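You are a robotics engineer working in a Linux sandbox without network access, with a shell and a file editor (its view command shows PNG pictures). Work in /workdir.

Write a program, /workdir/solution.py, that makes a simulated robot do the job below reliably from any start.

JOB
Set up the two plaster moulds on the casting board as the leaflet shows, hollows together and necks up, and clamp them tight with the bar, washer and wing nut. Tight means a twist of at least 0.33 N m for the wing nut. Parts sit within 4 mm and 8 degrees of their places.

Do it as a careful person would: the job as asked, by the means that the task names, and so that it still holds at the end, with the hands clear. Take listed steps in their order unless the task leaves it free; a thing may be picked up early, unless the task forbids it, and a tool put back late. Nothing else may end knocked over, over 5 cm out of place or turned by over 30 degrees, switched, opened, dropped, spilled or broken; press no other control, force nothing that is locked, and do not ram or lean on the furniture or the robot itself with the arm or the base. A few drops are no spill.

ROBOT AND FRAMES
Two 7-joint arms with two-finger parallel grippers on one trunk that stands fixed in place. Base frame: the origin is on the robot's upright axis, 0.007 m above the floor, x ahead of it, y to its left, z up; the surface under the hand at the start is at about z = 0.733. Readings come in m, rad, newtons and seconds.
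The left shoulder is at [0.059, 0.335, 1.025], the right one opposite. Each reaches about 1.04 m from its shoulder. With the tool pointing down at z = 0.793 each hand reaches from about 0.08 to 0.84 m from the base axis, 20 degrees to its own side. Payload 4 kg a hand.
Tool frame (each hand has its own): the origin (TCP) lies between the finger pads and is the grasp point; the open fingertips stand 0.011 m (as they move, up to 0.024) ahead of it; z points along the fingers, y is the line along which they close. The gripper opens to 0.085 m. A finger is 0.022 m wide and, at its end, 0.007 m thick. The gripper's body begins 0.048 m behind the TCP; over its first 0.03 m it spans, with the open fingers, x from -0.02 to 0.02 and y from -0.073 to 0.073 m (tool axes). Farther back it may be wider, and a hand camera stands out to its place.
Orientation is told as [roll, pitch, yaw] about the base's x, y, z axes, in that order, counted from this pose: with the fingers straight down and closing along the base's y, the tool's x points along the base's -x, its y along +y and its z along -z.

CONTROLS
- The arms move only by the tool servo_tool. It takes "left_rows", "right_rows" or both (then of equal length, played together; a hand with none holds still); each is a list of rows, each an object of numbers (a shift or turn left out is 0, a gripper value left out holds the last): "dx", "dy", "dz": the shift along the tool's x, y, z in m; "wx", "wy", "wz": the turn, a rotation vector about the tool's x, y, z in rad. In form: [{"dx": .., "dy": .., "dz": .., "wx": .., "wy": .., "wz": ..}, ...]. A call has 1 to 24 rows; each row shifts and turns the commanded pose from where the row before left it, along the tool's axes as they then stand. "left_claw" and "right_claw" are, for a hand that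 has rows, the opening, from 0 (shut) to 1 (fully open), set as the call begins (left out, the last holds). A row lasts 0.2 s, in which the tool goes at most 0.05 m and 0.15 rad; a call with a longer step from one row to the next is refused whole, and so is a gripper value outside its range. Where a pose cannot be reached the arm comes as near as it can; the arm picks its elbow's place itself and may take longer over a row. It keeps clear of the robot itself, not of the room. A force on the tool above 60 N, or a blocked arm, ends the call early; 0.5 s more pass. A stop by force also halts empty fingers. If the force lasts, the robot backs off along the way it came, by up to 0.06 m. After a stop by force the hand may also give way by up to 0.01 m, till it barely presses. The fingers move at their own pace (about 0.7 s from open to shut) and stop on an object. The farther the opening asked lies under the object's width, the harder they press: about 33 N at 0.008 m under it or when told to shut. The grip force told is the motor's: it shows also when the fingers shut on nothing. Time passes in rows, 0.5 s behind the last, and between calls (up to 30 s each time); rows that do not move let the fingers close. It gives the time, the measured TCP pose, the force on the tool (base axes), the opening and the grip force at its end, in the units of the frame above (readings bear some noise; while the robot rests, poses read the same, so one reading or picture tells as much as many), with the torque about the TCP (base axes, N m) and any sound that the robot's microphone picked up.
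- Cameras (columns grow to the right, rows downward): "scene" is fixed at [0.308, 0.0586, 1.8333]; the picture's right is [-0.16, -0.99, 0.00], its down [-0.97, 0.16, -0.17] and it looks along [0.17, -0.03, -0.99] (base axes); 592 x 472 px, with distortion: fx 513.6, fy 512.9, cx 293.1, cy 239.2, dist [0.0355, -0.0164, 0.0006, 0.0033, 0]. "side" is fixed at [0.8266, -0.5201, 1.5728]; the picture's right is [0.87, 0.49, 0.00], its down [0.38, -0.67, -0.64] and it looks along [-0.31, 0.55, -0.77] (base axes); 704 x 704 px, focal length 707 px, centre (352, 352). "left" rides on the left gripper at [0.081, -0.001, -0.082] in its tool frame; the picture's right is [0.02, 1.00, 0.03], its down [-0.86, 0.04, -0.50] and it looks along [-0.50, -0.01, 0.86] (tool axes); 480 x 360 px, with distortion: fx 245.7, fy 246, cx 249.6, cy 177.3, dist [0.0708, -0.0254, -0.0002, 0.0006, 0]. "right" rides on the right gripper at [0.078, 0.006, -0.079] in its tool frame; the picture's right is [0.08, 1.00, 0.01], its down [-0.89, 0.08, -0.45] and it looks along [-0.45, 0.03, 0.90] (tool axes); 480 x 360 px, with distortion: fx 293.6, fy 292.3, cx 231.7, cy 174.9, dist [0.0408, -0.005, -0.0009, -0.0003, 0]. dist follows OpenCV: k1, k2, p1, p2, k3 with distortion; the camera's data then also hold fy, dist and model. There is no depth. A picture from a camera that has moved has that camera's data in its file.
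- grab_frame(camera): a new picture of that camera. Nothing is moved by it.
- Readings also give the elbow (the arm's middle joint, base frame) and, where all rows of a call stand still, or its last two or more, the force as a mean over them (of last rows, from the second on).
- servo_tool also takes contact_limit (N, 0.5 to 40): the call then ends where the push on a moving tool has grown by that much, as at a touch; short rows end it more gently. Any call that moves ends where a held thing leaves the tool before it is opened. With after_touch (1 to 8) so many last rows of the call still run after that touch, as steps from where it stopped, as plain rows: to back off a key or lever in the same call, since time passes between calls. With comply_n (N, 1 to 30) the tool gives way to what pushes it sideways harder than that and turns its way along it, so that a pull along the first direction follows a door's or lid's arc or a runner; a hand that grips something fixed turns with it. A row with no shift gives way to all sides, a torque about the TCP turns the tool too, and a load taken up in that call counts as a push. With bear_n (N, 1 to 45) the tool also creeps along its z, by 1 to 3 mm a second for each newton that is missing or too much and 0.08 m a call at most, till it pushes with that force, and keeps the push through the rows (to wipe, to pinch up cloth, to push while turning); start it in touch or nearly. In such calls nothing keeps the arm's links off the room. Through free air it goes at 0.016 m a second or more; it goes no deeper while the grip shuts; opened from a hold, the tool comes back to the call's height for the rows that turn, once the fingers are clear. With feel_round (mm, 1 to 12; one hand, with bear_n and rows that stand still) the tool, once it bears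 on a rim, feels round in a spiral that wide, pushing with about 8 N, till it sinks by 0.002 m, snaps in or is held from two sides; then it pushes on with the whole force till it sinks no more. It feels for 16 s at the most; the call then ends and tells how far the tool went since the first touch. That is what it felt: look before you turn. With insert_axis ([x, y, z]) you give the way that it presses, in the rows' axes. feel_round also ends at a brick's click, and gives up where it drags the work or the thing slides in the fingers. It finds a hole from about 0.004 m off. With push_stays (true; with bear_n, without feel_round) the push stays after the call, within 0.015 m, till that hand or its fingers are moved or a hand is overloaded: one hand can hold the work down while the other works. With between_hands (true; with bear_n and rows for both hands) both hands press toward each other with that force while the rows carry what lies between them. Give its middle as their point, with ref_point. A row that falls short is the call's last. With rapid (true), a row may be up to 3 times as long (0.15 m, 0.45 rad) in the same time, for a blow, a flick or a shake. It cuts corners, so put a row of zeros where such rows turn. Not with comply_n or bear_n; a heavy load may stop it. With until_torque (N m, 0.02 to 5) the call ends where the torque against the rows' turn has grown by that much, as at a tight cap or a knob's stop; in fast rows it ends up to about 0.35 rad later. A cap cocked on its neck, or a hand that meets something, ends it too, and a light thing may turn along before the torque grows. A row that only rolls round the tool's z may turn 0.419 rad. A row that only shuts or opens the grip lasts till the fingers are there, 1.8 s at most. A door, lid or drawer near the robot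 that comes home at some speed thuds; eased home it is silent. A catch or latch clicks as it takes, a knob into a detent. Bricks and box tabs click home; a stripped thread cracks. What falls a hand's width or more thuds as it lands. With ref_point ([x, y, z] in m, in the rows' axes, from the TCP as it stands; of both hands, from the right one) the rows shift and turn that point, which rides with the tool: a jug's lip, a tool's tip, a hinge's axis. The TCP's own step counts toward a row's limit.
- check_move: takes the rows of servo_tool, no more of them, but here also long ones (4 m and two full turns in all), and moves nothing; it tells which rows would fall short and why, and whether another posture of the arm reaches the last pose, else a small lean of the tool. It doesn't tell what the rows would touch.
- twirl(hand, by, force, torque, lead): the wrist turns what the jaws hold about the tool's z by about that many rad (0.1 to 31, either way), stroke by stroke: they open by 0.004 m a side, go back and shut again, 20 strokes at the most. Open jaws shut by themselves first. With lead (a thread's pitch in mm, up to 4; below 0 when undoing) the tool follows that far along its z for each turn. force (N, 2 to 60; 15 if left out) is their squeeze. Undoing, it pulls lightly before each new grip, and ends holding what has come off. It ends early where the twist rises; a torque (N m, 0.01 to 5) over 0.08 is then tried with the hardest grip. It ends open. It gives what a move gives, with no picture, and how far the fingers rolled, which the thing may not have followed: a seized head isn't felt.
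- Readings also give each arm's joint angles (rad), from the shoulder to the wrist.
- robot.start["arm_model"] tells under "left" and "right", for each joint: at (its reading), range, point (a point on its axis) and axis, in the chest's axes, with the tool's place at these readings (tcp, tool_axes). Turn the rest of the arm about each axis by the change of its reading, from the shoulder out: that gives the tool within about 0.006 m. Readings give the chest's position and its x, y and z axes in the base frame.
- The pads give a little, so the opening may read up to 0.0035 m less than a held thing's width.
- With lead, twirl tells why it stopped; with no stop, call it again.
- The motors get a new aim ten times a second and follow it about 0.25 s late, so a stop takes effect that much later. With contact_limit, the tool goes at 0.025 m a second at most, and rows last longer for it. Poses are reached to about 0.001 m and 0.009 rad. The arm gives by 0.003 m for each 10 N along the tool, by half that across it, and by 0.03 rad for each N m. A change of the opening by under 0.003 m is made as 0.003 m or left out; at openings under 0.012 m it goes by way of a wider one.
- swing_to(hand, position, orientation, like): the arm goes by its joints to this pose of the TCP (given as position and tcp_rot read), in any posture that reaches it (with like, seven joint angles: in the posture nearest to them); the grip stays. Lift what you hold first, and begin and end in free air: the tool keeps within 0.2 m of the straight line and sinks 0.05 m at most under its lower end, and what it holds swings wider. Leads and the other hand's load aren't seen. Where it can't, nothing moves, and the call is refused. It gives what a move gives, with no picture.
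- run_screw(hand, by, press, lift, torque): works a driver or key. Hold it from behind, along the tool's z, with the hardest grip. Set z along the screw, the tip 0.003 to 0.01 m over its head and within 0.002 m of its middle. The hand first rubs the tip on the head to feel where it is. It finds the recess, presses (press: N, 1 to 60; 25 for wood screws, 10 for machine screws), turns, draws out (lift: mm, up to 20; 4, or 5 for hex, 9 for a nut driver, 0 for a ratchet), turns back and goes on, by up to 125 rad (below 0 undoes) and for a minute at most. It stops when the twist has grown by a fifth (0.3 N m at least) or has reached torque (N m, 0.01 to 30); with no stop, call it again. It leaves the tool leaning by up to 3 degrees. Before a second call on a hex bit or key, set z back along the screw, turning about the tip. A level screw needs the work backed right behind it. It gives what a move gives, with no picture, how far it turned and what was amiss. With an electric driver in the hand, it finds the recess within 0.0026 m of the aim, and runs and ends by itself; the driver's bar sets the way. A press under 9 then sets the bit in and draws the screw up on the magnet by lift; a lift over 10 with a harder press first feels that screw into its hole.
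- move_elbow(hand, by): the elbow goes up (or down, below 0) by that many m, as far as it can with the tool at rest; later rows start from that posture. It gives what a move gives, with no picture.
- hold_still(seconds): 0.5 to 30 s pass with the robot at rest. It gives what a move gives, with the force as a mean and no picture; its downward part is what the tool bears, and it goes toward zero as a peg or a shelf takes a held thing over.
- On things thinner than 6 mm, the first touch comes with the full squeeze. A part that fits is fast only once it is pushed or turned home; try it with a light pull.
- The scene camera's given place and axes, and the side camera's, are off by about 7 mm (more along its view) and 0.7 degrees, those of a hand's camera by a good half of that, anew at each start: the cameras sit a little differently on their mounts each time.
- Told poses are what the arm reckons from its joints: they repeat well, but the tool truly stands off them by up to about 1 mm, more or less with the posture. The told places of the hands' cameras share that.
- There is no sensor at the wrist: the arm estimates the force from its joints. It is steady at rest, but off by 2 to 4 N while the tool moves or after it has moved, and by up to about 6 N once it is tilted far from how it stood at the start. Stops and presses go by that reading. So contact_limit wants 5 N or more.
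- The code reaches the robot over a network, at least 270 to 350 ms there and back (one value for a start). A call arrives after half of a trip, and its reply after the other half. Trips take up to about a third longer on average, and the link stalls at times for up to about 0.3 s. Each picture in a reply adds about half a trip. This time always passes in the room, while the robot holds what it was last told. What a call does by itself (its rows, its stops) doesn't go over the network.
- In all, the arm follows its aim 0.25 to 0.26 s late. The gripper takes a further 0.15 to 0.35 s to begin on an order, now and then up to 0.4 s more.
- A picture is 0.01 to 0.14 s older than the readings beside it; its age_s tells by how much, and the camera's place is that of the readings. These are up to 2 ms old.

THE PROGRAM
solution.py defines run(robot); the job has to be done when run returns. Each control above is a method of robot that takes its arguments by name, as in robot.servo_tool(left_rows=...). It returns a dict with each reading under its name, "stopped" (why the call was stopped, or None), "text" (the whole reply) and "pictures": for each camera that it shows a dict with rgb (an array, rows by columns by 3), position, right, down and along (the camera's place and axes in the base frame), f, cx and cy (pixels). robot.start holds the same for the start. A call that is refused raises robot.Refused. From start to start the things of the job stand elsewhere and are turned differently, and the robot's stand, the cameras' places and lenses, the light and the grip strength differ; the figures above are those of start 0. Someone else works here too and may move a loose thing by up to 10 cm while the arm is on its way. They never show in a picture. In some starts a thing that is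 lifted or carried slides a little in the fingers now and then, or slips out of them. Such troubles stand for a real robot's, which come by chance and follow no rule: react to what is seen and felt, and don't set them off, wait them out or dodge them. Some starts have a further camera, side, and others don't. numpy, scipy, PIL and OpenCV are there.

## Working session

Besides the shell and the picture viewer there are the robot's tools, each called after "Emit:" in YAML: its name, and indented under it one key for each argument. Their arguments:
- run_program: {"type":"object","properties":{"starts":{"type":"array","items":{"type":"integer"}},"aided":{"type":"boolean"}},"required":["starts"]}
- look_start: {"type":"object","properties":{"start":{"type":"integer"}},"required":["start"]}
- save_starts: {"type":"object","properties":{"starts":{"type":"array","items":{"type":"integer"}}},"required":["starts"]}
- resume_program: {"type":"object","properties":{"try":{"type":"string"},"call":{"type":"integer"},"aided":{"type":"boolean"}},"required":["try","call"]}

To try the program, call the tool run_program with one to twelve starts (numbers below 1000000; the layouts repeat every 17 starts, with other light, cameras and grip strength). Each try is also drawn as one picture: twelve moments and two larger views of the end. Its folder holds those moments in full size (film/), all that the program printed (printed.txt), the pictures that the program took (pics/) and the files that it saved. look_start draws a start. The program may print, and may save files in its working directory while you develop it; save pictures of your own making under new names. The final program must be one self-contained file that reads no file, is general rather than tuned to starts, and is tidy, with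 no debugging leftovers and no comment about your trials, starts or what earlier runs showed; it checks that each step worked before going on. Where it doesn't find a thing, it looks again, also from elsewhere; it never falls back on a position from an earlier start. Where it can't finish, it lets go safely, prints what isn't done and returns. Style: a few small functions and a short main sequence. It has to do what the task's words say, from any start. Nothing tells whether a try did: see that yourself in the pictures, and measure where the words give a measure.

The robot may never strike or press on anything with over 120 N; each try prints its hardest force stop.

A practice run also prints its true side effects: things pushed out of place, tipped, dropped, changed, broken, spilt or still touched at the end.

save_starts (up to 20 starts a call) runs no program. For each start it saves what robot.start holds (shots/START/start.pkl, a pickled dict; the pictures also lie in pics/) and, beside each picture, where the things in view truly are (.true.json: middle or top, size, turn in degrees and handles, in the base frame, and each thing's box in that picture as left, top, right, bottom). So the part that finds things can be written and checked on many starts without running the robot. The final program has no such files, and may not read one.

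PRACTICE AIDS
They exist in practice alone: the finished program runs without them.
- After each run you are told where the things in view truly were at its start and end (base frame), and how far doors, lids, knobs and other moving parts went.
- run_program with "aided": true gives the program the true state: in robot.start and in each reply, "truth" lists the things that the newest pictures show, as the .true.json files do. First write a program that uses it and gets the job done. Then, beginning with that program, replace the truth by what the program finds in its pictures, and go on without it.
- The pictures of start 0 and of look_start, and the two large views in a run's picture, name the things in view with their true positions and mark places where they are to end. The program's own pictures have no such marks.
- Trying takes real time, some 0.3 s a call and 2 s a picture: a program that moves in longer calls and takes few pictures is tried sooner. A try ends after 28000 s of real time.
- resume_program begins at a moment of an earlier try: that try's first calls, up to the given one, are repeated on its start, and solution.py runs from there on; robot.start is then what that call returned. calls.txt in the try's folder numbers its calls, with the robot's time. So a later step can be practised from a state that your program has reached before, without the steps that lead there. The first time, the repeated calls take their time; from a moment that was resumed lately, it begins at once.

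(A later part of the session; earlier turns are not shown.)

```bash
cd /workdir && cat src/g_plan.py src/h_bench.py
```

```text
# ---------------------------------------------------------------- choosing grasps

class Relief:
    """The height of what stands at each spot of the table, a little widened."""
    CELL = 2 * MM

    def __init__(self, things, table):
        self.table, self.heights = table, np.full((900, 600), table, np.float32)
        boxes = [box for thing in things for box in apply(thing.pose, corners(thing.shape.boxes))]
        for box in sorted(boxes, key=lambda box: box[:, 2].max()):
            cv2.fillConvexPoly(self.heights, cv2.convexHull(self.cells(box)), box[:, 2].max())
        self.heights[:, :int(0.16 / self.CELL)] = 0.89      # the robot's own chest
        self.heights = cv2.dilate(self.heights, np.ones((3, 3)))

    def cells(self, points):
        return np.clip(np.round(points[..., :2] / self.CELL) + [0, 450], 0, [599, 899]).astype(np.int32)

    def at(self, points, values=None):
        column, row = self.cells(points).T
        return (self.heights if values is None else values)[row, column]

    def admits(self, tool, width, gap, margin=5 * MM):
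        """Whether the hand can come down to there, with that gap beside a thing of that width."""
        points = apply(tool, hand_points(width, gap, margin))
        return np.all(points[:, 2] > self.at(points) + 0.8 * MM)

    def room(self, area):
        """How far each spot lies from anything that stands and from the rim of the area."""
        inside = cv2.fillConvexPoly(np.zeros(self.heights.shape, np.uint8), cv2.convexHull(self.cells(area)), 1)
        return cv2.distanceTransform(inside * (self.heights < self.table + MM), cv2.DIST_L2, 5) * self.CELL


@functools.cache
def hand_points(width, gap, margin):
    """Points all over the hand as it shuts from the gap to the width, with a margin behind the fingertips."""
    opening = min(width + 2 * gap, WIDE_OPEN + 0.01)
    points = []
    for low, high in [*hand_boxes(width)[:6], *hand_boxes(opening)[:6], *hand_boxes(width, margin)[6:]]:
        counts = np.ceil((high - low) / (9 * MM)).astype(int)
        grid = np.array(list(itertools.product(*(np.linspace(0, 1, count + 1) for count in counts))))
        points.append(low + (high - low) * grid[((grid == 0) | (grid == 1)).any(1)])
    return np.concatenate(points)


@functools.cache
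def grasps_of(shape):
    """Tool poses on the shape from all sides and at several depths, with their widths and costs."""
    grasps = []
    for way, (width, height, bite), cost in shape.pinches:
        depths = [(shift(aside, 0, bite - back - tip_ahead(width)), cost + 30 * back + 10 * abs(aside))
                  for back in np.arange(0, max(bite - MM, MM), MM) for aside in np.array([0, -5, 5, -8, 8]) * MM]
        for flip, pitch in itertools.product((0, np.pi), np.radians(np.arange(0, 360, 5))):
            approach = shift(z=height) @ way @ turn(z=flip) @ turn(y=pitch) @ DOWN
            if apply(inv(approach @ depths[0][0]), shape.edges[:, 0])[:, 2].min() > -0.044:
                grasps += [(approach @ depth, width, price) for depth, price in depths]
    return tuple(map(np.array, zip(*grasps)))


def effort(arm, tools, widths, table):
    """The cost of each tool pose: infinite where it is tilted too far, or the hand meets the table."""
    sideways, across, down = tools[:, 2, :3].T
    tilt = np.arccos(np.clip(-down, -1, 1))
    lowest = np.min([tip_ahead(widths) * down - 0.011 * abs(sideways),
                     -0.067 * down - 0.061 * sideways, -0.067 * down + 0.108 * sideways], 0)
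    fine = (abs(across) < 0.65) & (tilt < 1.25) & (tools[:, 2, 3] + lowest > table + 0.8 * MM)
    cost = np.full(len(tools), np.inf)
    cost[fine] = arm.strain(tools[fine]) + 0.3 * tilt[fine] + 0.5 * tilt[fine] ** 2
    return cost


@dataclasses.dataclass
class Move:
    """One carry: which arm takes which thing, how, and where to."""
    cost: float
    arm: Arm
    thing: Thing
    grasp: np.ndarray       # the tool's pose in the thing's frame
    width: float
    gap: float              # between each open finger and the thing
    goal: np.ndarray
    seat: object = None


def cheapest(moves):
    return min((move for move in moves if move), key=lambda move: move.cost, default=None)


def best_move(arms, relief, thing, goals, onward=lambda goal: 0.0):
    """The cheapest way to carry a thing to one of the goals, each a cost and a pose, or None.

    onward(goal) is the cost of going on from there.
    """
    grasps, widths, costs = grasps_of(thing.shape)
    best, bound = None, np.inf

    @functools.cache
    def gap(k):
        return next((gap for gap in (9 * MM, 4 * MM) if relief.admits(thing.pose @ grasps[k], widths[k], 1.3 * gap)), 0)

    for arm in arms:
        taking = costs + effort(arm, thing.pose @ grasps, widths, relief.table)
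        taking += sum(0.25 * (norm(norm(thing.pose @ grasps - tool)) < 0.4) for tool in arm.tried)
        for price, goal in goals:
            usable, later = np.flatnonzero(taking + price < bound), None
            totals = taking[usable] + price + effort(arm, goal @ grasps[usable], widths[usable], relief.table)
            for total, k in sorted(zip(totals[totals < bound], usable[totals < bound])):
                if total + (later or 0) >= bound:
                    break
                if not gap(k):
                    taking[k] = np.inf
                elif relief.admits(goal @ grasps[k], widths[k], 6 * MM):
                    later = onward(goal) if later is None else later
                    total += later + 0.3 * (gap(k) < 5 * MM)
                    if total < bound:
                        best, bound = Move(total, arm, thing, grasps[k], widths[k], gap(k), goal), total
    return best


def free_places(relief, area, shape, rests):
    """Poses in which the shape can be let go on free parts of the table, each with a cost."""
    room = relief.room(area)
    left, places = np.minimum(room, 0.1), []
    for _ in range(14):
        column, row = cv2.minMaxLoc(left + room / 100)[3]
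        cv2.circle(left, (column, row), 40, -1, -1)
        for rest, yaw in itertools.product(rests, (np.arange(12) + RANDOM.uniform()) * np.pi / 6):
            pose = level(column * relief.CELL, (row - 450) * relief.CELL, 0, yaw) @ resting(shape, rest, relief.table)
            around = relief.at(apply(pose, shape.edges[::3, 0]), room).min()
            if around > 0.012:
                places.append((8 * max(0.07 - around, 0), pose))
    return sorted(places, key=lambda place: place[0])


# ---------------------------------------------------------------- what stands where

@dataclasses.dataclass(eq=False)
class Seat:
    """Where a part belongs: a pose on the first of a group of things that move as one."""
    shape: Shape
    group: list
    offset: np.ndarray
    mouth: float            # how far above the seat the part meets what guides it
    joins: list             # the group that the part belongs to once it is seated
    part: Thing = None

    def pose(self):
        return self.group[0].pose @ self.offset

    def goals(self):
        """The poses in which the part may sit."""
        count = 16 if self.shape.size[0] < 0.03 else round(2 * np.pi / self.shape.period)
        return [(0.0, self.pose() @ turn(z=2 * np.pi * k / count)) for k in range(count)]

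    def fill(self, pose):
        self.part = Thing(self.shape, twin(self.shape, pose, self.pose()))
        self.joins.append(self.part)

    def vacate(self):
        self.joins.remove(self.part)
        self.part = None


class Bench:
    """The arms, and what is known of the things on the table."""

    def __init__(self, robot):
        self.arms = [Arm(robot, "left"), Arm(robot, "right")]
        self.table, self.steps, self.area = ROUGH_TABLE, [], None
        self.board = self.leaflet = None
        self.loose = []     # parts still to be fetched
        self.views = []     # pictures since anything was last moved

    def assembly(self):
        return [thing for thing in (self.board, *(seat.part for step in self.steps for seat in step)) if thing]

    def things(self, but=None):
        return [thing for thing in (*self.assembly(), self.leaflet, *self.loose) if thing and thing is not but]

    def relief(self, but=None):
        return Relief(self.things(but), self.table)

    def next_seats(self):
        """The open seats of the first step that isn't done."""
        return next(filter(None, ([seat for seat in step if not seat.part] for step in self.steps)), [])

    def missing(self):
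        shapes = [seat.shape for step in self.steps for seat in step if not seat.part]
        for thing in self.loose:
            shapes.remove(thing.shape)
        return shapes

    def travel(self, arm, tool, load=None):
        """Rises, and swings to a pose over the tool pose, with the hand and its load above all on the way."""
        for other in self.arms:
            if other is not arm and other.pose[1, 3] * other.side < 0.57:
                self.park(other)
        self.cross(arm, tool, load)

    def cross(self, arm, tool, load=None):
        ends = [complex(*(pose[:2, 3] - arm.shoulder[:2])) for pose in (arm.pose, tool)]
        arc = np.geomspace(*ends, 30)[:, None] + np.outer([0.04, 0.08, 0.12], np.exp(1j * np.arange(19) / 3)).ravel()
        below = self.relief().at(np.stack([arc.real, arc.imag], -1) + arm.shoulder[:2]).max()
        points = hand_points(WIDE_OPEN / 2, 0, 5 * MM)
        if load:
            points = np.concatenate([points, apply(inv(load.grasp), load.thing.shape.edges[:, 0])])
        sag = 0.03 if max(arm.pose[2, 2], tool[2, 2]) < -0.9 else 0.06
        clear = max(below, self.table + (self.board.shape.size[2] if self.leaflet else 0.26)) + sag
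        start, end = (shift(z=max(clear - apply(pose, points)[:, 2].min(), 0)) @ pose for pose in (arm.pose, tool))
        if start[2, 3] > arm.pose[2, 3] + 0.06:
            arm.move(shift(z=0.03) @ arm.aim, step=0.015)
        if start[2, 3] > arm.pose[2, 3] + 5 * MM:
            arm.move(arm.leaned(start))
        arm.swing(arm.leaned(end))

    def park(self, arm):
        self.cross(arm, level(0.3, 0.58 * arm.side, self.table + 0.31, -arm.side * np.pi / 2) @ DOWN)

    def look_from(self, arm, tool):
        self.travel(arm, tool)
        if arm.opening < WIDE_OPEN - MM:
            arm.release(WIDE_OPEN)
        self.views.append(arm.look())
        return self.views[-1]

    def survey(self, scatter=0.0):
        """Takes pictures of the whole table; with scatter, from other places than before."""
        for arm in self.arms:
            for x, y in ((0.38, 0.52), (0.4, 0.15), (0.58, 0.22), (0.6, 0.52)):
                spot = [x, y * arm.side, self.table + 0.315, -arm.side * np.pi / 2]
                spot += scatter * RANDOM.uniform(-1, 1, 4) * [0.06, 0.1, 0, 1.2]
                self.look_from(arm, level(*spot) @ DOWN)

    def look_round(self, scatter=0.0):
        """Takes pictures of the board from three sides with each hand."""
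        for arm, (spin, tilt) in itertools.product(self.arms[::-1], ((1.1, 0.2), (np.pi, 0.0), (5.2, 0.2))):
            yaw = bearing(self.board.middle() - arm.shoulder) + spin * arm.side + scatter * RANDOM.uniform(-0.3, 0.3)
            self.look_from(arm, level(*(self.board.pose[:3, 3] + 0.24 * UP), yaw) @ turn(y=tilt) @ DOWN)
        return self.views[-6:]

    def forget_moved(self):
        for thing in list(self.loose):
            others = self.things(but=thing)
            views = [view for view in self.views if view.shows(thing.shape, thing.pose, others) > 0.9]
            if views and found_again(views, thing, others).score < AGAIN * LIKELY[thing.shape.stuff]:
                log("FORGET", thing.shape.name)  # DEV
                self.loose.remove(thing)

    def find_missing(self):
        found = find_things(self.views, self.missing(), self.table, self.things())
        log_found(found)  # DEV
        self.loose += found

    def seek(self):
        """Looks for the parts whose places aren't known, from more and more places."""
        for attempt, look in enumerate((self.survey, self.look_round, self.survey, self.survey)):
            if self.missing():
                look(scatter=min(0.2 + 0.4 * attempt, 1))
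                self.forget_moved()
                self.find_missing()
            for shape in self.missing() if attempt else ():
                self.loose += find_propped(self.views, shape, self.table, self.assembly(), self.things())
                log("propped?"), log_found(self.loose[-1:])  # DEV
        if self.missing():
            raise Stuck(f"a {self.missing()[0].name} is nowhere to be seen")

    def sits(self, views, part, spin=0.01):
        """Whether the views show a part within 4 mm and 8 degrees of where it is meant to be."""
        def place(x):
            return [part.pose @ shift(z=part.shape.size[2]) @ nudge(x) @ shift(z=-part.shape.size[2])] * len(views)

        sightings = [(view, part.shape, self.things(but=part)) for view in views]
        x, share = fit(sightings, place, [2 * MM, 2 * MM, 0.3 * MM, 0.005, 0.005, spin if part.shape.period else 1e-4])
        log_seated(self, views, part, x, share)  # DEV
        return share > PLAIN and norm(x[:3]) < 4 * MM and norm(x[3:]) < max(np.radians(8), 2 * spin)

    def relocate_board(self):
        """Looks all over the table for the board with what stands on it."""
        self.survey()
        pose, laden = self.board.pose, copy.copy(self.board.shape)
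        boxes = np.concatenate([apply(inv(pose) @ t.pose, corners(t.shape.boxes)) for t in self.assembly()])
        laden.boxes = np.stack([boxes.min(1), boxes.max(1)], 1)
        found = find_board(self.views, laden, [self.table], rise=0.5 * MM)
        if not found:
            raise Stuck("the casting board is nowhere to be seen")
        for thing in self.assembly():
            thing.pose = twin(self.board.shape, found.pose, pose) @ inv(pose) @ thing.pose

    def inspect(self):
        """After a mishap, looks anew where the board stands and whether the latest parts are in their seats."""
        views = self.look_round()
        if track(views, self.assembly(), self.things()) < PLAIN:
            self.views = views
            self.relocate_board()
            views = self.look_round()
            track(views, self.assembly(), self.things())
        for seat in [seat for step in self.steps for seat in step if seat.part][:-5:-1]:
            if not self.sits(views, seat.part):
                seat.vacate()

    def refit(self, view, thing, thorough):
        """The best reading of a loose thing from a new view; if thorough, also of how it lies."""
        shape, others = thing.shape, self.things(but=thing)
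        best = found_again([view], thing, others)
        STATE["scores"] = best.score, best.share  # DEV
        best.credit *= 1.35 if shape.name == "wing nut" else 1.07       # the nut's ways of lying look much alike
        rests = [thing.pose] if best.score < CERTAIN else []
        if thorough and view.shows(shape, thing.pose, others) > 0.9:
            rests += [resting(shape, rest, self.table) for rest in shape.rests]
        rivals = [rival for rest in rests for rival in guesses([view], shape, rest, [thing.middle()], others)]
        return ranked([best, *(rival for rival in rivals if rival.score > AGAIN * LIKELY[shape.stuff])])[0]

    def review(self, view, wanted):
        """Refits the things near the wanted one; forgets those that have gone."""
        self.views.append(view)
        for thing in list(self.loose):
            shape, near = thing.shape, norm(thing.middle() - wanted.middle()) < 0.22
            if near and view.shows(shape, thing.pose, self.things(but=thing)) > (0.5 if thing is wanted else 0.9):
                best = self.refit(view, thing, thorough=thing is wanted)
                log_review(thing, best, thing is wanted, view)  # DEV
                if best.score < AGAIN * LIKELY[shape.stuff]:
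                    self.loose.remove(thing)
                    self.views = [view]
                elif thing is wanted or apart(shape, thing.pose, best.pose) > 5 * MM and best.score > CERTAIN:
                    thing.pose = twin(shape, best.pose, thing.pose)

    def board_gone(self, view):
        shape, pose, others = self.board.shape, self.board.pose, self.things(but=self.board)
        return view.shows(shape, pose, others) > 0.4 and settle([view], shape, pose, others).share < FOUND


def leaflet_steps(board, scale):
    """The seats of all parts, step by step as the leaflet shows them."""
    foot, half, collar, bar, washer, nut = shapes = [
        foot_shape(), half_shape(), collar_shape(), bar_shape(), washer_shape(), nut_shape()]
    for shape in shapes:
        shape.rescale(scale)

    def seat(shape, group, x, z, mouth, yaw=0.0, joins=None):
        offset = level(x * scale * MM, 0, z * scale * MM, yaw)
        return Seat(shape, group, offset, mouth * scale * MM, group if joins is None else joins)

    base, moulds = [board], ([], [])
    return [[seat(foot, base, x, 20.3, 6.3, joins=mould) for x, mould in zip((-66, 66), moulds)],
            [seat(half, mould, 19.1, 15.8, 9.2) for mould in moulds],
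            [seat(half, mould, -19.1, 15.8, 9.2, np.pi) for mould in moulds],
            [seat(collar, mould, 0, 91.9, 9.2) for mould in moulds],
            [seat(bar, base, 0, 137.6, 38.3, joins=[])],
            [seat(washer, base, 0, 151.9, 24, joins=[])],
            [seat(nut, base, 0, 167, 8.9, joins=[])]]


def take_stock(bench):
    """Finds the board and the leaflet, calibrates the cameras on the board, and then finds the parts."""
    for attempt in range(3):
        bench.views, bench.leaflet = [], None
        bench.survey(scatter=min(attempt, 1))
        board = bench.board = find_board(bench.views, board_shape(), ROUGH_TABLE + np.array([-0.012, 0.012]), 0.02)
        bench.leaflet = board and find_leaflet(bench.views, board.pose[2, 3])
        if not bench.leaflet:
            continue
        bench.table = board.pose[2, 3]
        views = [view for view in bench.views if view.shows(board.shape, board.pose) > 0.6] + bench.look_round()
        board.pose, scale, share = calibrate(views, bench.arms, board.shape, board.pose)
        log("calibrated", board.pose[:3, 3] * 1000, scale, share)  # DEV
        for view in bench.views:
            view.pose = view.told @ view.arm.correction
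        board.shape.rescale(scale)
        if share > SURE and not any(map(bench.board_gone, views)):
            bench.table, bench.steps = board.pose[2, 3], leaflet_steps(board, scale)
            bench.leaflet = find_leaflet(bench.views, bench.table) or bench.leaflet
            bench.find_missing()
            bench.seek()
            bench.area = np.concatenate([apply(t.pose, corners(t.shape.boxes)[0]) for t in bench.things()])
            return
        for arm in bench.arms:
            arm.correction = np.eye(4)
    raise Stuck("the casting board or the leaflet is nowhere to be seen")
```

```bash
cd /workdir && cat src/f_arm.py src/i_work.py
```

```text
# ---------------------------------------------------------------- the arms

DOWN = np.diag([-1.0, 1.0, -1.0, 1.0])
UPPER_ARM, FOREARM, HAND = 0.4208, 0.3143, 0.3095
WIDE_OPEN = 0.085


class Stuck(Exception):
    """The job can't go on."""


class Dropped(Exception):
    """The held thing has left the fingers."""


class Arm:
    def __init__(self, robot, name):
        self.robot, self.name = robot, name
        self.side = 1 if name == "left" else -1
        self.shoulder = np.add(robot.start["chest position"], robot.start["arm_model"][name]["point"][1])
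        self.correction = np.eye(4)     # how its camera sits against the told place
        self.holding = 0.0              # the width of what it holds
        self.tried = []                 # the tool poses of its grasps since a part was last seated
        self.read(robot.start)

    def read(self, reply):
        """Takes in a reply's readings; the commanded pose is taken to be the measured one."""
        self.pose = shift(*reply[self.name + "_position"])
        self.pose[:3, :3] = Rotation.from_euler("xyz", reply[self.name + "_tcp_rot"]).as_matrix() @ DOWN[:3, :3]
        self.aim = self.pose.copy()
        self.opening = reply[self.name + "_opening"]
        self.joints = reply[self.name + "_joint angles"]
        self.twist = reply[self.name + "_ft_torque"][2]
        self.reply = reply
        if self.opening < self.holding - 8 * MM:
            self.holding = 0.0
            raise Dropped("a part has left the fingers")

    def call(self, control, **arguments):
        self.read(getattr(self.robot, control)(hand=self.name, **arguments))

    def posture(self, poses):
        """The joint angles, with the elbow up, for a tool pose or an array of them."""
        wrist = poses[..., :3, 3] - HAND * poses[..., :3, 2] - self.shoulder
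        span, way = np.minimum(norm(wrist), UPPER_ARM + FOREARM - 1e-6)[..., None], unit(wrist)
        along = np.minimum((UPPER_ARM ** 2 - FOREARM ** 2 + span ** 2) / (2 * span), UPPER_ARM)
        upper = along * way + np.sqrt(UPPER_ARM ** 2 - along ** 2) * unit(UP - way * way[..., 2:])
        fore, upper, elbow_axis = unit(span * way - upper), unit(upper), unit(np.cross(UP, way))
        wrist_axis = np.cross(fore, poses[..., :3, 2])
        x, y, z = (dot(fore, poses[..., :3, k]) for k in range(3))
        swivel = -self.side * np.arctan2(way[..., 1], way[..., 0])
        lift = np.arctan2(dot(upper, np.cross(elbow_axis, UP)), upper[..., 2])
        twist = self.side * np.arctan2(dot(np.cross(elbow_axis, wrist_axis), fore), dot(elbow_axis, wrist_axis))
        elbow, bend = np.arccos(np.clip([dot(upper, fore), z], -1, 1))
        return np.array([swivel, lift, 0 * lift, elbow, twist, bend, -self.side * np.arctan2(y, x)])

    def strain(self, poses):
        """A cost for how near tool poses bring the joints to their limits; infinite out of reach."""
        swivel, _, _, elbow, twist, bend, roll = np.abs(self.posture(poses))
        cost = np.maximum(0.75 - elbow, 0) + np.maximum(elbow - 2.3, 0) + 2 * np.maximum(roll - 2.75, 0)
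        within = (swivel < 2) & (elbow > 0.48) & (elbow < 2.45) & (twist < 2.6) & (bend > 0.25) & (bend < 1.9)
        return np.where(within, cost, np.inf)

    def leaned(self, pose):
        """The pose, tilted about the TCP as little as brings it within reach."""
        axis = unit(np.cross(UP, pose[:3, 3] - self.shoulder)) @ pose[:3, :3]
        tilted = (pose @ turn(*(axis * angle)) for angle in sorted(np.linspace(-0.7, 0.7, 57), key=abs))
        return next((other for other in tilted if self.strain(other) < np.inf), pose)

    def swing(self, goal):
        """Goes to the goal by the joints, ending with the elbow up; failing that, by way of other poses."""
        def arrives(pose):
            angles = Rotation.from_matrix((pose @ DOWN)[:3, :3]).as_euler("xyz")
            with contextlib.suppress(self.robot.Refused):
                self.call("swing_to", position=pose[:3, 3].tolist(), orientation=angles.tolist(),
                          like=np.clip(self.posture(pose), -2.9, 2.9).tolist())
                return True

        yaw = bearing(2 * self.shoulder - goal[:3, 3] - self.pose[:3, 3])
        upright = level(*self.shoulder[:2], max(goal[2, 3], self.pose[2, 3]), yaw) @ shift(-0.45) @ DOWN
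        nearer = shift(*(self.shoulder - goal[:3, 3])[:2] / 10) @ goal
        for detour in (shift(z=0.04) @ upright, shift(z=0.08) @ upright, nearer):
            if arrives(goal):
                return
            arrives(detour)
        self.move(goal)

    def move(self, goal, step=0.03, swing=0.12, opening=None, **options):
        """Moves in a straight line; tells whether it got there without a stop."""
        way, spin = goal[:3, 3] - self.aim[:3, 3], rotvec(inv(self.aim) @ goal)
        count = int(max(norm(way) / step, norm(spin) / swing)) + 1
        poses = [shift(*(way * t)) @ self.aim @ turn(*(spin * t)) for t in np.linspace(0, 1, count + 1)]
        steps = [inv(a) @ b for a, b in zip(poses, poses[1:])]
        if not self.play([[*step[:3, 3], *rotvec(step)] for step in steps], opening, **options):
            return False
        miss = inv(self.pose) @ goal
        arrived = norm(miss[:3, 3]) < 3 * MM and norm(rotvec(miss)) < 0.03
        if arrived:
            self.aim = self.pose @ nudge(0.5 * np.concatenate([miss[:3, 3], rotvec(miss)]))
        return arrived

    def play(self, steps, opening=None, **options):
        """Plays rows of shifts and turns in the tool's axes; tells whether they ran without a stop."""
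        rows = [dict(zip(("dx", "dy", "dz", "wx", "wy", "wz"), map(float, step))) for step in steps]
        if opening is not None:
            options[self.name + "_claw"] = float(np.clip(opening / WIDE_OPEN, 0, 1))
        for first in range(0, len(rows), 24):
            self.read(self.robot.servo_tool(**{self.name + "_rows": rows[first:first + 24]}, **options))
            if self.reply["stopped"]:
                return False
        return True

    def roll(self, angle, rows, **options):
        return self.play([[0, 0, 0, 0, 0, angle / rows]] * rows, **options)

    def creep(self, goal, step=0.02, force=7):
        """Moves slowly, and stops at a touch."""
        return self.move(goal, step, contact_limit=force)

    def feel_table(self, width):
        """Touches the table with the open fingertips, and rises so far that they will shut just clear of it."""
        self.creep(shift(z=-0.015) @ self.aim, step=1.2 * MM, force=6)
        growth = (tip_ahead(width) - tip_ahead(self.opening)) * -self.pose[2, 2]
        self.move(shift(z=growth + 0.5 * MM) @ self.pose)

    def grip(self, width):
        """Shuts on a thing of that width; tells whether it is there."""
        self.play([np.zeros(6)], width - 0.012)
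        self.holding = width if abs(self.opening + MM - width) < 3.5 * MM else 0.0
        return self.holding > 0

    def release(self, opening):
        self.holding = 0.0
        self.play([np.zeros(6)], opening)

    def look(self):
        return View(self.robot.grab_frame(camera=self.name)["pictures"][self.name], self)


# ---------------------------------------------------------------- carrying parts

def direct_move(bench, relief, thing, seats):
    """The cheapest move of a thing straight into one of the seats."""
    moves = [(best_move(bench.arms, relief, thing, seat.goals()), seat) for seat in seats if thing.upright()]
    return cheapest(dataclasses.replace(move, seat=seat) for move, seat in moves if move and move.cost < 2)


def side_move(bench, thing, seats):
    """The cheapest move that stands a thing where it can go on into a seat, else lays it where it can be stood up."""
    shape, relief = thing.shape, bench.relief(but=thing)
    sides = [rest @ turn(z=k * shape.period) for rest in shape.rests[1:] for k in range(1 + (shape.period < 4))]
    stands, lies = (free_places(relief, bench.area, shape, rests) for rests in (shape.leans, sides))

    def seating(goal):
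        move = direct_move(bench, relief, Thing(shape, level(*goal[:2, 3], bench.table, yaw_of(goal))), seats)
        return move.cost if move else 3.0

    def standing_up(goal):
        return 0.0 if best_move(bench.arms, relief, Thing(shape, goal), stands[:72]) else 3.0 - goal[2, 2]

    return (best_move(bench.arms, relief, thing, stands, seating)
            or not thing.upright() and best_move(bench.arms, relief, thing, lies, standing_up))


def clearing_move(bench, thing, part):
    """The cheapest move that takes a thing away from a part that it is in the way of."""
    relief = bench.relief(but=thing)
    return best_move(bench.arms, relief, thing, free_places(relief, bench.area, thing.shape, [np.eye(4)]),
                     lambda goal: 20 * max(0.25 - norm(goal[:3, 3] - part.middle()), 0))


def next_move(bench, seats):
    """A move into one of the seats, else one that brings a part nearer to that, else one that clears the way."""
    parts = [thing for thing in bench.loose if thing.shape is seats[0].shape]
    distances = {thing: norm(thing.middle() - parts[0].middle()) for thing in bench.loose}
    neighbours = [thing for thing in sorted(distances, key=distances.get) if 0 < distances[thing] < 0.2]
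    return (cheapest(direct_move(bench, bench.relief(but=part), part, seats) for part in parts)
            or cheapest(side_move(bench, part, seats) for part in parts)
            or next(filter(None, (clearing_move(bench, thing, parts[0]) for thing in neighbours)), None))


def pick(bench, move):
    """Takes the thing, looking again on the way down; tells whether it is in the hand."""
    arm, thing, planned = move.arm, move.thing, move.thing.pose

    def still_there():
        bench.review(arm.look(), thing)
        if bench.board_gone(bench.views[-1]):
            log("BOARD GONE")  # DEV
            return bench.inspect()
        tool = shift(z=MM) @ thing.pose @ move.grasp
        return (not bench.missing() and apart(thing.shape, planned, thing.pose) < 8 * MM
                and bench.relief(but=thing).admits(tool, move.width, move.gap / 2, margin=0.0))

    arm.tried.append(planned @ move.grasp)
    bench.travel(arm, planned @ move.grasp)
    if not still_there():
        return False
    hover = shift(z=max(0.06, bench.table + 0.12 - (planned @ move.grasp)[2, 3]))
    arm.move(arm.leaned(hover @ thing.pose @ move.grasp), opening=move.width + 2 * move.gap)
    if not (still_there() and lower(arm, thing.pose @ move.grasp) and still_there()):
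        return False
    arm.creep(thing.pose @ move.grasp)
    if thing.shape.name == ("washer" if thing.upright() else "wing nut"):
        arm.feel_table(move.width)
    if not arm.grip(move.width):
        arm.release(move.width + 2 * move.gap)
        return False
    bench.loose.remove(thing)
    bench.views = []
    return True


def lower(arm, tool):
    """Creeps to a pose, going on once after a stop, as the force reading may be off."""
    return arm.creep(tool) or arm.creep(tool, step=3 * MM)


def look_holding(move):
    """Takes a picture and refits the held thing's pose in the hand from it."""
    view = move.arm.look()
    grasp = held_pose(view, move.thing.shape, move.grasp)
    move.grasp = move.grasp if grasp is None else grasp
    log_held(view, move)  # DEV
    view.near.append((move.thing.shape.boxes + [[-2 * MM], [2 * MM]], view.tool @ inv(move.grasp)))
    return view


def height_over(move, place):
    return (move.arm.pose @ inv(move.grasp))[2, 3] - place[2, 3]


def let_go(bench, move):
    move.arm.release(move.width + 0.012)
    move.arm.move(move.arm.leaned(shift(z=0.06) @ move.arm.pose), step=0.015)
    bench.views = [move.arm.look()]


def set_down(bench, move, place):
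    """Sets the held thing on the table, if it gets all the way down; tells whether it did."""
    bench.travel(move.arm, place @ move.grasp, move)
    look_holding(move)
    if lower(move.arm, shift(z=8 * MM) @ place @ move.grasp):
        move.arm.creep(place @ move.grasp, step=2 * MM)
    if height_over(move, place) > 0.012:
        return False
    let_go(bench, move)
    bench.find_missing()
    return True


def put_back(bench, move):
    """Sets the held thing down where it lay, or else at a free place."""
    relief, thing = bench.relief(), move.thing
    places = [place for _, place in free_places(relief, bench.area, thing.shape, [thing.pose])
              if move.arm.strain(place @ move.grasp) < 1 and relief.admits(place @ move.grasp, move.width, 6 * MM)]
    if not any(set_down(bench, move, place) for place in [thing.pose, *places[:36:12]]):
        raise Stuck(f"the {thing.shape.name} can't be set down")


def approach(bench, move):
    """Brings the held part just over the mouth of its seat; tells whether the pictures showed the seat."""
    arm, seat = move.arm, move.seat
    spin, views = inv(seat.pose()) @ move.goal, []
    aside = 4 * MM if seat.shape.period > 4 else 0.0        # a half comes down clear of its mate
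    bench.travel(arm, move.goal @ move.grasp @ shift(-0.03, 0.055), move)
    for _ in range(2):
        views.append(look_holding(move))
        share = track(views, seat.group, bench.things())
        log_track(views[-1], seat, share, bench)  # DEV
        if share < FOUND:
            return False
        move.goal = seat.pose() @ spin
        if arm.pose[2, 3] > (move.goal @ move.grasp)[2, 3] + seat.mouth + 0.015:
            tool = move.goal @ shift(aside, 0, seat.mouth + 8 * MM) @ move.grasp
            arm.move(arm.leaned(shift(z=arm.pose[2, 3] - tool[2, 3]) @ tool), step=0.02)
            lower(arm, tool)
    arm.creep(move.goal @ shift(aside / 4, 0, seat.mouth + 2 * MM) @ move.grasp)
    return True


def insert(bench, move):
    """Lowers the held part into its seat; tells whether it went all the way."""
    for _ in range(3):
        if not approach(bench, move):
            break
        for force in (7, 11):
            move.arm.creep(shift(z=-2.5 * MM) @ move.goal @ move.grasp, step=2 * MM, force=force)
            log("   over seat %.1f" % (height_over(move, move.goal) * 1000), move.arm.reply["stopped"])  # DEV
            if height_over(move, move.goal) < 3.5 * MM:
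                return True
    return False


def deliver(bench, move):
    """Brings the held thing to its goal. If it won't go there, it is put back, to be taken anew."""
    if not (insert(bench, move) if move.seat else set_down(bench, move, move.goal)):
        put_back(bench, move)
        bench.inspect()
        bench.forget_moved()
    elif move.seat:
        let_go(bench, move)
        move.seat.fill(move.goal)
        for arm in bench.arms:
            arm.tried = []
        if not bench.sits(bench.views, move.seat.part):
            bench.inspect()


def carry(bench, move):
    """Makes one move. A thing that falls over the board may have gone into its seat, or have upset the moulds."""
    try:
        if pick(bench, move):
            deliver(bench, move)
    except Dropped:
        log("DROPPED")  # DEV
        where = move.arm.pose @ inv(move.grasp)
        bench.look_from(move.arm, move.arm.pose)
        if move.seat and norm(where[:2, 3] - move.goal[:2, 3]) < 0.01:
            move.seat.fill(move.goal)
        if np.all(np.abs(inv(bench.board.pose) @ where)[:2, 3] < bench.board.shape.size[:2] / 2 + 0.02):
            bench.inspect()


def assemble(bench):
    """Fills the seats in the leaflet's order."""
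    tries = collections.Counter()
    while seats := bench.next_seats():
        checkpoint(bench)  # DEV
        name = seats[0].shape.name
        tries[name] += 1
        if tries[name] > 20:
            raise Stuck(f"a {name} can't be brought into its place")
        bench.seek()
        if move := next_move(bench, seats):
            log_move(move)  # DEV
            carry(bench, move)
        else:       # no hand can get at it as things seem to lie, so they are looked for anew
            bench.loose, bench.views = [], []
            tries[name] += 5


# ---------------------------------------------------------------- the wing nut

TIGHT = 0.6         # N m: the 0.33 asked for, and as much again as the arm's reckoning of the twist may be off
BEARING = 24        # N: the push on the nut that keeps the board from turning along
WING_LAG = 0.48     # rad: how far the pads slip round the hub before their edges drive the wings


def roll_left(tool, end):
    return (yaw_of(inv(tool) @ end) + 0.5) % (2 * np.pi) - 0.5


def stroke(arm, hub, end):
    """Turns the nut on till the hand is at the end pose or the nut is tight; returns the twist that it took."""
    idle = arm.twist
    if not arm.grip(hub):
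        raise Stuck("the fingers don't shut on the wing nut's hub")
    checked = not arm.roll(roll_left(arm.pose, end), 24, bear_n=BEARING, until_torque=0.5)
    for _ in range(45):
        if not checked and (roll_left(arm.pose, end) < 0.05 or arm.twist - idle > TIGHT + 0.1):
            break
        checked = not arm.roll(0.1, 4, bear_n=BEARING)
    loaded = arm.twist
    arm.release(0.06)
    twist = loaded - arm.twist
    arm.play([[0, 0, -0.02, 0, 0, 0]])      # the push has left the commanded pose deeper than the tool
    return twist


def tighten(bench):
    """Screws the nut down half a turn at a time, held by its hub with the wings between the fingers."""
    washer, nut = (step[0].part for step in bench.steps[-2:])
    hub = 0.95 * nut.shape.size[0]
    tool = nut.pose @ level(0, 0, tip_ahead(hub) - 1.5 * MM, np.pi / 2) @ DOWN
    arm = min(bench.arms, key=lambda arm: norm(tool[:3, 3] - arm.shoulder))
    end = tool @ turn(z=np.pi / 2 - arm.side * arm.posture(tool)[6])
    angle = 1 + (roll_left(tool, end) - 1) % np.pi
    bench.travel(arm, end @ turn(z=-angle))
    for _ in range(24):
        arm.move(end @ turn(z=-angle), step=0.01, opening=0.06)
        twist = stroke(arm, hub, end)
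        log_nut(arm, twist)  # DEV
        if twist > TIGHT:
            break
        angle = roll_left(arm.pose, end)
        if angle < 1:
            angle += np.pi
            arm.roll(-np.pi, 8)
    else:
        raise Stuck("the wing nut doesn't get tight")
    arm.move(shift(z=0.04) @ arm.pose)
    views, height = [arm.look()], washer.pose[2, 3] + washer.shape.size[2]
    track(views, [bench.board], bench.things())
    nut.pose = level(*bench.board.pose[:2, 3], height, yaw_of(arm.pose) + np.pi / 2 + WING_LAG)
    if not bench.sits(views, nut, spin=0.3):
        raise Stuck("the wing nut is tight, but doesn't show down on the washer")


def withdraw(bench, arm):
    """Lowers whatever the hand still holds till it rests, lets go, and parks."""
    with contextlib.suppress(Dropped):
        if arm.holding:
            arm.creep(shift(z=bench.table - arm.pose[2, 3]) @ arm.pose)
    arm.release(arm.opening + 0.02)
    bench.park(arm)


def run(robot):
    bench = Bench(robot)
    try:
        take_stock(bench)
        assemble(bench)
        tighten(bench)
        print("Done: both moulds are set up and clamped tight.")
    except (Stuck, Dropped, robot.Refused) as reason:
        left = [seat.shape.name for step in bench.steps for seat in step if not seat.part]
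        print(f"Not done, as {reason}. Still to do: {', '.join([*left, 'tightening'] if bench.steps else ['all'])}.")
    finally:
        for arm in sorted(bench.arms, key=lambda arm: -arm.holding):
            withdraw(bench, arm)
```

```bash
cd /workdir && cat dev/ed.py && ls tries 2>/dev/null | tail -5; ls | head -30; cat dev/digest.py | head -50; cat dev/r_go.py
```

```text
import glob
def rep(old,new,n=1):
    hits=[f for f in glob.glob('/workdir/src/*.py')+['/workdir/dev/hooks.py'] if old in open(f).read()]
    assert len(hits)==1,(len(hits),old[:70])
    s=open(hits[0]).read(); assert s.count(old)==n,(s.count(old),old[:70]); open(hits[0],'w').write(s.replace(old,new))
def redef(head,new):
    """Replaces the function or method whose def line starts with head."""
    hits=[f for f in glob.glob('/workdir/src/*.py') if '\n'+head in open(f).read()]
    assert len(hits)==1,(hits,head)
    L=open(hits[0]).read().split('\n'); i=next(k for k,l in enumerate(L) if l.startswith(head)); ind=len(head)-len(head.lstrip()); j=i+1
    while j<len(L) and (not L[j].strip() or len(L[j])-len(L[j].lstrip())>ind): j+=1
    while not L[j-1].strip(): j-=1
    if not new:
        while j<len(L) and not L[j].strip(): j+=1
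    open(hits[0],'w').write('\n'.join(L[:i]+(new.strip('\n').split('\n') if new else [])+L[j:]))
dev
pics
runs
shots
solution.py
src
start0
import sys,glob,re,numpy as np
for d in sorted(glob.glob(f'/workdir/runs/{sys.argv[1]}*'),key=lambda d:int(d.split('start')[1])):
    L=open(d+'/log.txt').read().split('\n'); out=[]; tw=[]; moves=0; last=None; picked=True
    for l in L:
        f=lambda p:[float(x) for x in re.search(p,l).group(1).split()]
        show=False
        if 'MOVE' in l:
            moves+=1
            if not picked: out.append('  not picked: '+last[:125])
            last=l; picked=False; show='SIDE' in l and 'nut' not in l
        elif 'held' in l: picked=True; x=f(r'\[([-\d. ]+)\]$'); show=f(r'share ([\d.]+)')[0]<.42 or max(np.abs(x[:3]))>2.5 or abs(x[4])>60
        elif ' review ' in l: show=f(r'moved ([\d.]+)')[0]>5 or f(r' ([\d.]+) \(')[0]<.45
        elif ' other ' in l: show=True
        elif 'track' in l: show=f(r'track ([\d.]+)')[0]<.42 or ('err' in l and max(np.abs(f(r'err \[([-\d. ]+)\]')))>1.9)
        elif 'over seat' in l: show=f(r'seat ([-\d.]+)')[0]>=2; l=l[:40]
        elif 'seated' in l: x=f(r' \[([-\d. ]+)\] goal'); show=f(r' ([\d.]+) \[')[0]<.42 or max(np.abs(x[:3]))>2 or max(np.abs(x[3:5]))>50
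        elif 'twist' in l: tw.append(f(r'twist ([-\d.]+)')[0])
        elif 'found' in l: show=moves>0 and 'nut' not in l or ('err' in l and max(np.abs(f(r'err \[([-\d. ]+)\]')))>3)
        elif 'probe' in l or 'inspected' in l or 'calibrated' in l or ' err ' in l or 'END' in l or not l.strip(): pass
        else: show=True
        if show: out.append('  '+l[:135])
    T=open(d+'/trace.txt').read()
    print(d.split('/')[-1],'moves',moves,L[-2],'strokes',len(tw),tw[-3:],'sounds',re.findall(r'^(\d+) .*?((?:sound|heard)[^\]]{0,40})',T,re.M)[:8],'short',len(re.findall('out of reach',T)))
    n=int(sys.argv[2]) if len(sys.argv)>2 else 14
    print('\n'.join(out[:n]+(['  ... %d more'%(len(out)-n)] if len(out)>n else []))) if out else 0
def resumed(robot):
    bench, move = restore(robot)
    assemble(bench); tighten(bench)
    for arm in bench.arms: bench.park(arm)
```

```bash
cd /workdir && cat src/d_view.py; cat dev/t_plan.py; cat dev/t_parts.py
```

```text
# ---------------------------------------------------------------- fitting shapes to pictures

class View:
    """One picture of a hand's camera, with the camera's pose and the hand that shows in it."""

    def __init__(self, picture, arm):
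        self.rgb = np.asarray(picture["rgb"])
        self.told = shift(*picture["position"])
        axes = np.column_stack([picture["right"], picture["down"], picture["along"]])
        self.told[:3, :3] = Rotation.from_matrix(axes).as_matrix()
        self.arm, self.pose = arm, self.told @ arm.correction
        self.focal = np.array([picture["f"], picture.get("fy", picture["f"])])
        self.centre = np.array([picture["cx"], picture["cy"]]) - 0.5
        self.dist = np.array(picture.get("dist", np.zeros(5)), float)
        self.tone = cv2.GaussianBlur(np.log(self.rgb.astype(np.float32) + 30), (0, 0), 0.7)
        self.tool, self.maps = arm.pose, {}
        self.near = [(hand_boxes(arm.opening, 2.5 * MM)[:7], arm.pose)]     # the hand and what it holds
        coarse = np.mgrid[:self.rgb.shape[1]:8, :self.rgb.shape[0]:8].T
        self.free = np.float32(~self.covered(self.pose[:3, 3] + self.rays(coarse))).reshape(coarse.shape[:2])

    def pixels(self, points):
        """Where points given in the camera's frame show."""
        flat = points[..., :2] / np.maximum(points[..., 2:], 1e-3)
        flat = np.clip(flat, -1.5, 1.5)
        x, y = flat[..., 0], flat[..., 1]
        k1, k2, p1, p2 = self.dist[:4]
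        r = x * x + y * y
        gain = 1 + k1 * r + k2 * r * r
        bent = [x * gain + 2 * p1 * x * y + p2 * (r + 2 * x * x), y * gain + p1 * (r + 2 * y * y) + 2 * p2 * x * y]
        return np.stack(bent, -1) * self.focal + self.centre

    def project(self, points):
        return self.pixels(apply(inv(self.pose), points))

    def rays(self, pixels):
        flat = (np.array(pixels, float).reshape(-1, 1, 2) - self.centre) / self.focal
        flat = cv2.undistortPoints(flat, np.eye(3), self.dist)[:, 0]
        return np.column_stack([flat, np.ones(len(flat))]) @ self.pose[:3, :3].T

    def inside(self, pixels, margin=3):
        return np.all((pixels > margin) & (pixels < np.array(self.rgb.shape[1::-1]) - 1 - margin), axis=-1)

    def offside(self, point):
        """How far a point shows from the picture's clearest part, above the fingers."""
        return norm(self.project(point) / self.rgb.shape[1::-1] - [0.5, 0.3])

    def covered(self, points, others=()):
        eye = self.pose[:3, 3]
        return np.any([hidden(apply(inv(pose), eye), apply(inv(pose), points), boxes)
                       for boxes, pose in [*self.near, *((t.shape.boxes, t.pose) for t in others)]], 0)

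    def shows(self, shape, pose, others=()):
        """The share of a shape that is in the picture and not behind other things."""
        probes = apply(pose, shape.edges[::len(shape.edges) // 40, 0])
        inside = self.inside(self.project(probes))
        return np.mean(inside & ~self.covered(probes, others)) if inside.any() else 0.0

    def sample(self, pixels, image=None):
        pixels = pixels.astype(np.float32)
        return cv2.remap(self.tone if image is None else image, pixels[..., 0], pixels[..., 1], cv2.INTER_LINEAR,
                         borderMode=cv2.BORDER_REPLICATE)


def hand_boxes(opening, margin=0.0):
    """Fingertips, finger links, palm, wrist and camera, as boxes in the tool frame."""
    half, tip = opening / 2 / MM, tip_ahead(opening) / MM
    finger = [[[-11, half, tip - 38], [11, half + 8, tip]],
              [[-8, half + 6, tip - 38], [8, half + 14, tip - 10]],
              [[-14, half + 2, tip - 62], [14, half + 27, tip - 36]]]
    mirrored = [[[a[0], -b[1], a[2]], [b[0], -a[1], b[2]]] for a, b in finger]
    body = [[[-20, -73, -110], [20, 73, -48]], [[-41, -45, -330], [41, 45, -72]], [[-56, -18, -122], [-30, 18, -72]],
            [[30, -22, -125], [103, 22, -72]], [[30, -50, -190], [85, 50, -125]], [[-75, -75, -385], [75, 75, -250]]]
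    return np.array(finger + mirrored + body, float) * MM + np.array([[-margin], [margin]])


def tip_ahead(opening):
    """How far the fingertips stand ahead of the TCP."""
    return np.sqrt(0.057 ** 2 - (opening / 2 - 0.005) ** 2) - 0.0325


def hidden(eye, points, boxes):
    """Which points lie behind one of the boxes, seen from the eye."""
    def behind(points, boxes):
        rays = np.ascontiguousarray((points - eye + 1e-12).T)[:, None]
        a, b = np.ascontiguousarray((boxes + [[0.1 * MM], [-0.1 * MM]] - eye).transpose(1, 2, 0))[..., None] / rays
        enter, leave = np.minimum(a, b).max(0), np.maximum(a, b).min(0)
        return ((enter < leave) & (enter < 1) & (leave > 0)).any(0)

    result = behind(points, np.array([[boxes[:, 0].min(0, initial=1), boxes[:, 1].max(0, initial=-1)]]))
    result[result.copy()] = behind(points[result], boxes)
    return result


def facing_edges(shape, eye, every=1):
    """The edge points of a shape, with their directions, that show from an eye in its own frame."""
    edges, smooth = shape.edges[::every], shape.smooth[::every]
    facing = np.einsum("nkj,nj->nk", edges[:, 2:], eye - edges[:, 0]) > 0
    edges = edges[np.where(smooth, facing[:, 0] != facing[:, 1], facing.any(1))]
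    return edges[~hidden(eye, edges[:, 0], shape.boxes), :2]


def visible_edges(view, shape, pose, others=()):
    """The edge points that the view shows, with their pixels and normals."""
    edges = facing_edges(shape, apply(inv(pose), view.pose[:3, 3]))
    points = apply(pose, [edges[:, 0], edges[:, 0] + 0.1 * MM * edges[:, 1]])
    pixels, ahead = view.project(points)
    keep = view.inside(pixels) & (~view.covered(points[0], others) | (shape.name == "fingers"))
    return edges[keep, 0], pixels[keep], unit(ahead - pixels)[keep, ::-1] * [1, -1]


def edge_strength(view, pixels, normals, reach):
    """The picture's contrast across each edge, at every half pixel from -reach to reach."""
    steps = np.arange(-reach - 0.5, reach + 0.75, 0.5)
    line = pixels[:, None] + normals[:, None] * steps[:, None]
    along = (normals[:, ::-1] * [1, -1])[:, None]
    tone = sum(view.sample(line + k * along) for k in (-1, 0, 1)) / 3
    return norm(tone[:, 2:] - tone[:, :-2])


def match_edges(view, shape, pose, others, reach):
    """For each visible edge point: the point, the nearest clear edge in the picture, its normal, a weight."""
    points, pixels, normals = visible_edges(view, shape, pose, others)
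    if not len(points):
        return points, pixels, normals, np.zeros(0)
    strength = edge_strength(view, pixels, normals, reach)
    left, middle, right = strength[:, :-2], strength[:, 1:-1], strength[:, 2:]
    steps = np.arange(-reach + 0.5, reach - 0.25, 0.5)
    peaks = middle * (middle >= left) * (middle > right)
    best = (np.arange(len(points)), np.argmax(peaks / (peaks + 0.2) * np.exp(-(steps / reach) ** 2), 1))
    bend = np.minimum(left[best] - 2 * middle[best] + right[best], -1e-6)
    offset = steps[best[1]] + np.clip(0.25 * (left[best] - right[best]) / bend, -0.25, 0.25)
    return points, pixels + normals * offset[:, None], normals, np.clip((peaks[best] - 0.02) / 0.12, 0, 1)


def fit(sightings, place, spread, reaches=(8, 5, 3, 2, 2), start=None):
    """Finds the numbers x that lay the shapes' edges on those in the pictures.

    A sighting is (view, shape, things that may hide it); place(x) gives each sighting's pose, and spread how far
    each number is expected to lie from zero. Returns x and the share of the edges that was found.
    """
    spread = np.array(spread, float)
    x = np.zeros(len(spread)) if start is None else np.array(start, float)

    def misses(x):
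        return [np.sum((view.project(apply(pose, points)) - found) * normals, 1)
                for (view, _, _), pose, (points, found, normals, _) in zip(sightings, place(x), matches)]

    for reach in reaches:
        matches = [match_edges(view, shape, pose, others, reach)
                   for (view, shape, others), pose in zip(sightings, place(x))]
        clear = np.concatenate([match[3] for match in matches])
        miss = np.concatenate(misses(x))
        slopes = np.column_stack([(np.concatenate(misses(x + step)) - miss) / 1e-3 for step in np.diag(spread) * 1e-3])
        change = np.zeros(len(x))
        for width in (reach, reach / 2, reach / 4, reach / 4):
            weighted = slopes.T * (clear / (1 + ((miss + slopes @ change) / width) ** 2) ** 2)
            change = -np.linalg.solve(weighted @ slopes + np.eye(len(x)), weighted @ miss + x / spread)
        x += change * spread
    return x, np.sum(np.sqrt(clear) * np.exp(-np.concatenate(misses(x)) ** 2)) / max(len(clear), 30)


from lib import *
import lib
class R: start=pickle.load(open('/workdir/shots/0/start.pkl','rb'))
def bench_of(s):
    T={}
    for k in [s]+[int(d.split('/')[-1]) for d in glob.glob('/workdir/shots/*') if int(d.split('/')[-1])%17==s]:
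        for t in truth(k): 
            if not any(u['name']==t['name'] and norm(np.subtract(u['centre'],t['centre']))<.02 for u in T.values()): T[len(T)]=t
    T=list(T.values()); b=Bench(R); tb=[t for t in T if t['name']=='casting board'][0]; z=tb['foot_top_z'][0]; b.table=z
    B=board_shape(); B.rescale(SCALES[s]); b.board=Thing(B,level(*tb['centre'][:2],z,np.radians(tb['yaw'])))
    for t in T:
        if t['name']=='leaflet': b.leaflet=Thing(leaflet_shape(),level(*t['centre'][:2],z,np.radians((t['yaw']+45)%90-45))@shift(-.0965))
    b.steps=leaflet_steps(b.board,SCALES[s]); SH={x.shape.name.split()[-1]:x.shape for st in b.steps for x in st}
    for t in T:
        k=t['name'].split()[-1]
        if k in SH: b.loose.append(Thing(SH[k],level(*t['centre'][:2],0,np.radians(t['yaw']+(90 if k=='nut' else 0)))@resting(SH[k],SH[k].rests[k=='nut'],z)))
    b.area=np.concatenate([apply(t.pose,corners(t.shape.boxes)[0]) for t in b.things()])
    return b
def simulate(b):
    o=''
    for step in b.steps:
        for _ in range(6):
            seats=[x for x in step if not x.part]
            if not seats: break
            t0=time.time()
            try: m=next_move(b,seats)
            except (Stuck,IndexError) as e: return o+f' STUCK {e}'
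            a,c=m.thing.pose@m.grasp,m.goal@m.grasp; ti=np.degrees(np.arcsin([a[2,0],c[2,0]]))
            o+=f" {m.thing.shape.name.split()[-1][0]}{m.arm.name[0].upper()}"+(f"{m.cost:.1f}" if m.cost>.05 else '')+(f"t{ti[0]:.0f}" if abs(ti[0])>1 else '')+('g' if m.gap<.005 else '')+('W' if m.width>.065 else '')
            if m.seat: b.loose.remove(m.thing); m.seat.fill(m.goal)
            else:
                o+=f"[SIDE t{ti[1]:.0f} up{m.goal[2,2]:.2f} {time.time()-t0:.0f}s]"; m.thing.pose=m.goal if m.goal[2,2]<.9 else level(*m.goal[:2,3],b.table,yaw_of(m.goal))
    return o
if __name__=='__main__':
    for s in map(int,sys.argv[1:]): b=bench_of(s); print(s,len(b.things()),simulate(b),flush=True)
from lib import *
NAMES={'washer':'thrust washer'}
def setup(f):
    s=int(f.split('start')[1].split('/')[0]); V=load_shots(f); arms=sorted({v.arm for v in V},key=lambda a:a.name)
    SH={k:globals()[k+'_shape']() for k in 'board foot half collar bar washer nut'.split()}
    SV=[v for v in V if v.tag=='survey']; P=find_board(SV,SH['board'],[.723,.747],.02).pose
    P,sc,q=calibrate([v for v in V if v.tag=='calib']+[v for v in SV if v.offside(P[:3,3])<0.45],arms,SH['board'],P)
    for v in V: v.pose=v.told@v.arm.correction
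    for h in SH.values(): h.rescale(sc)
    leaf=leaflet_shape(); LP=find_leaflet([v for v in V if v.tag in('survey','calib')],P[2,3])
    T={}
    for v in V[:8]:
        for t in v.truth: T[(t['name'],round(t['centre'][0]*100),round(t['centre'][1]*100))]=t
    return s,V,Thing(SH['board'],P),LP,SH,list(T.values()),sc,q
def err(t,T):
    tt=min([x for x in T if x['name']==NAMES.get(t.shape.name,t.shape.name)],key=lambda x:norm(t.middle()[:2]-x['centre'][:2]))
    per=t.shape.period or 1e-3; dy=yaw_of(t.pose)-np.radians(tt['yaw'])
    if t.shape.name=='wing nut': dy-=np.pi/2; per=2*np.pi
    return norm(t.middle()[:2]-tt['centre'][:2])*1000,abs(np.degrees((dy+per/2)%per-per/2))
if __name__=='__main__':
  for f in sorted(glob.glob('/workdir/runs/00[67]*/shots.pkl')):
    if len(sys.argv)>1 and f.split('start')[1].split('/')[0] not in sys.argv[1:]: continue
    t0=time.time(); s,V,B,L,SH,T,sc,q=setup(f); SV=[v for v in V if v.tag=='survey']+[v for v in V if v.tag=='calib'][:3]; t1=time.time()
    tb=[t for t in T if t['name']=='casting board'][0]
    F=find_things(SV,[SH[k] for k in 'foot foot half half half half collar collar bar washer nut'.split()],B.pose[2,3],[B,L])
    print(s,(B.pose[:3,3]-[*tb['centre'][:2],tb['foot_top_z'][0]])*1000,'sc %.2f%% q%.2f'%((sc-SCALES[s%17])*100,q),len(F),' '.join(f"{t.shape.name.split()[-1][0]}{t.score:.2f}"+('' if e[0]<3 and e[1]<4 else '(!%.0f %.0f)'%e) for t in F for e in [err(t,T)]),'%.0f %.0fs'%(t1-t0,time.time()-t1),flush=True)
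```

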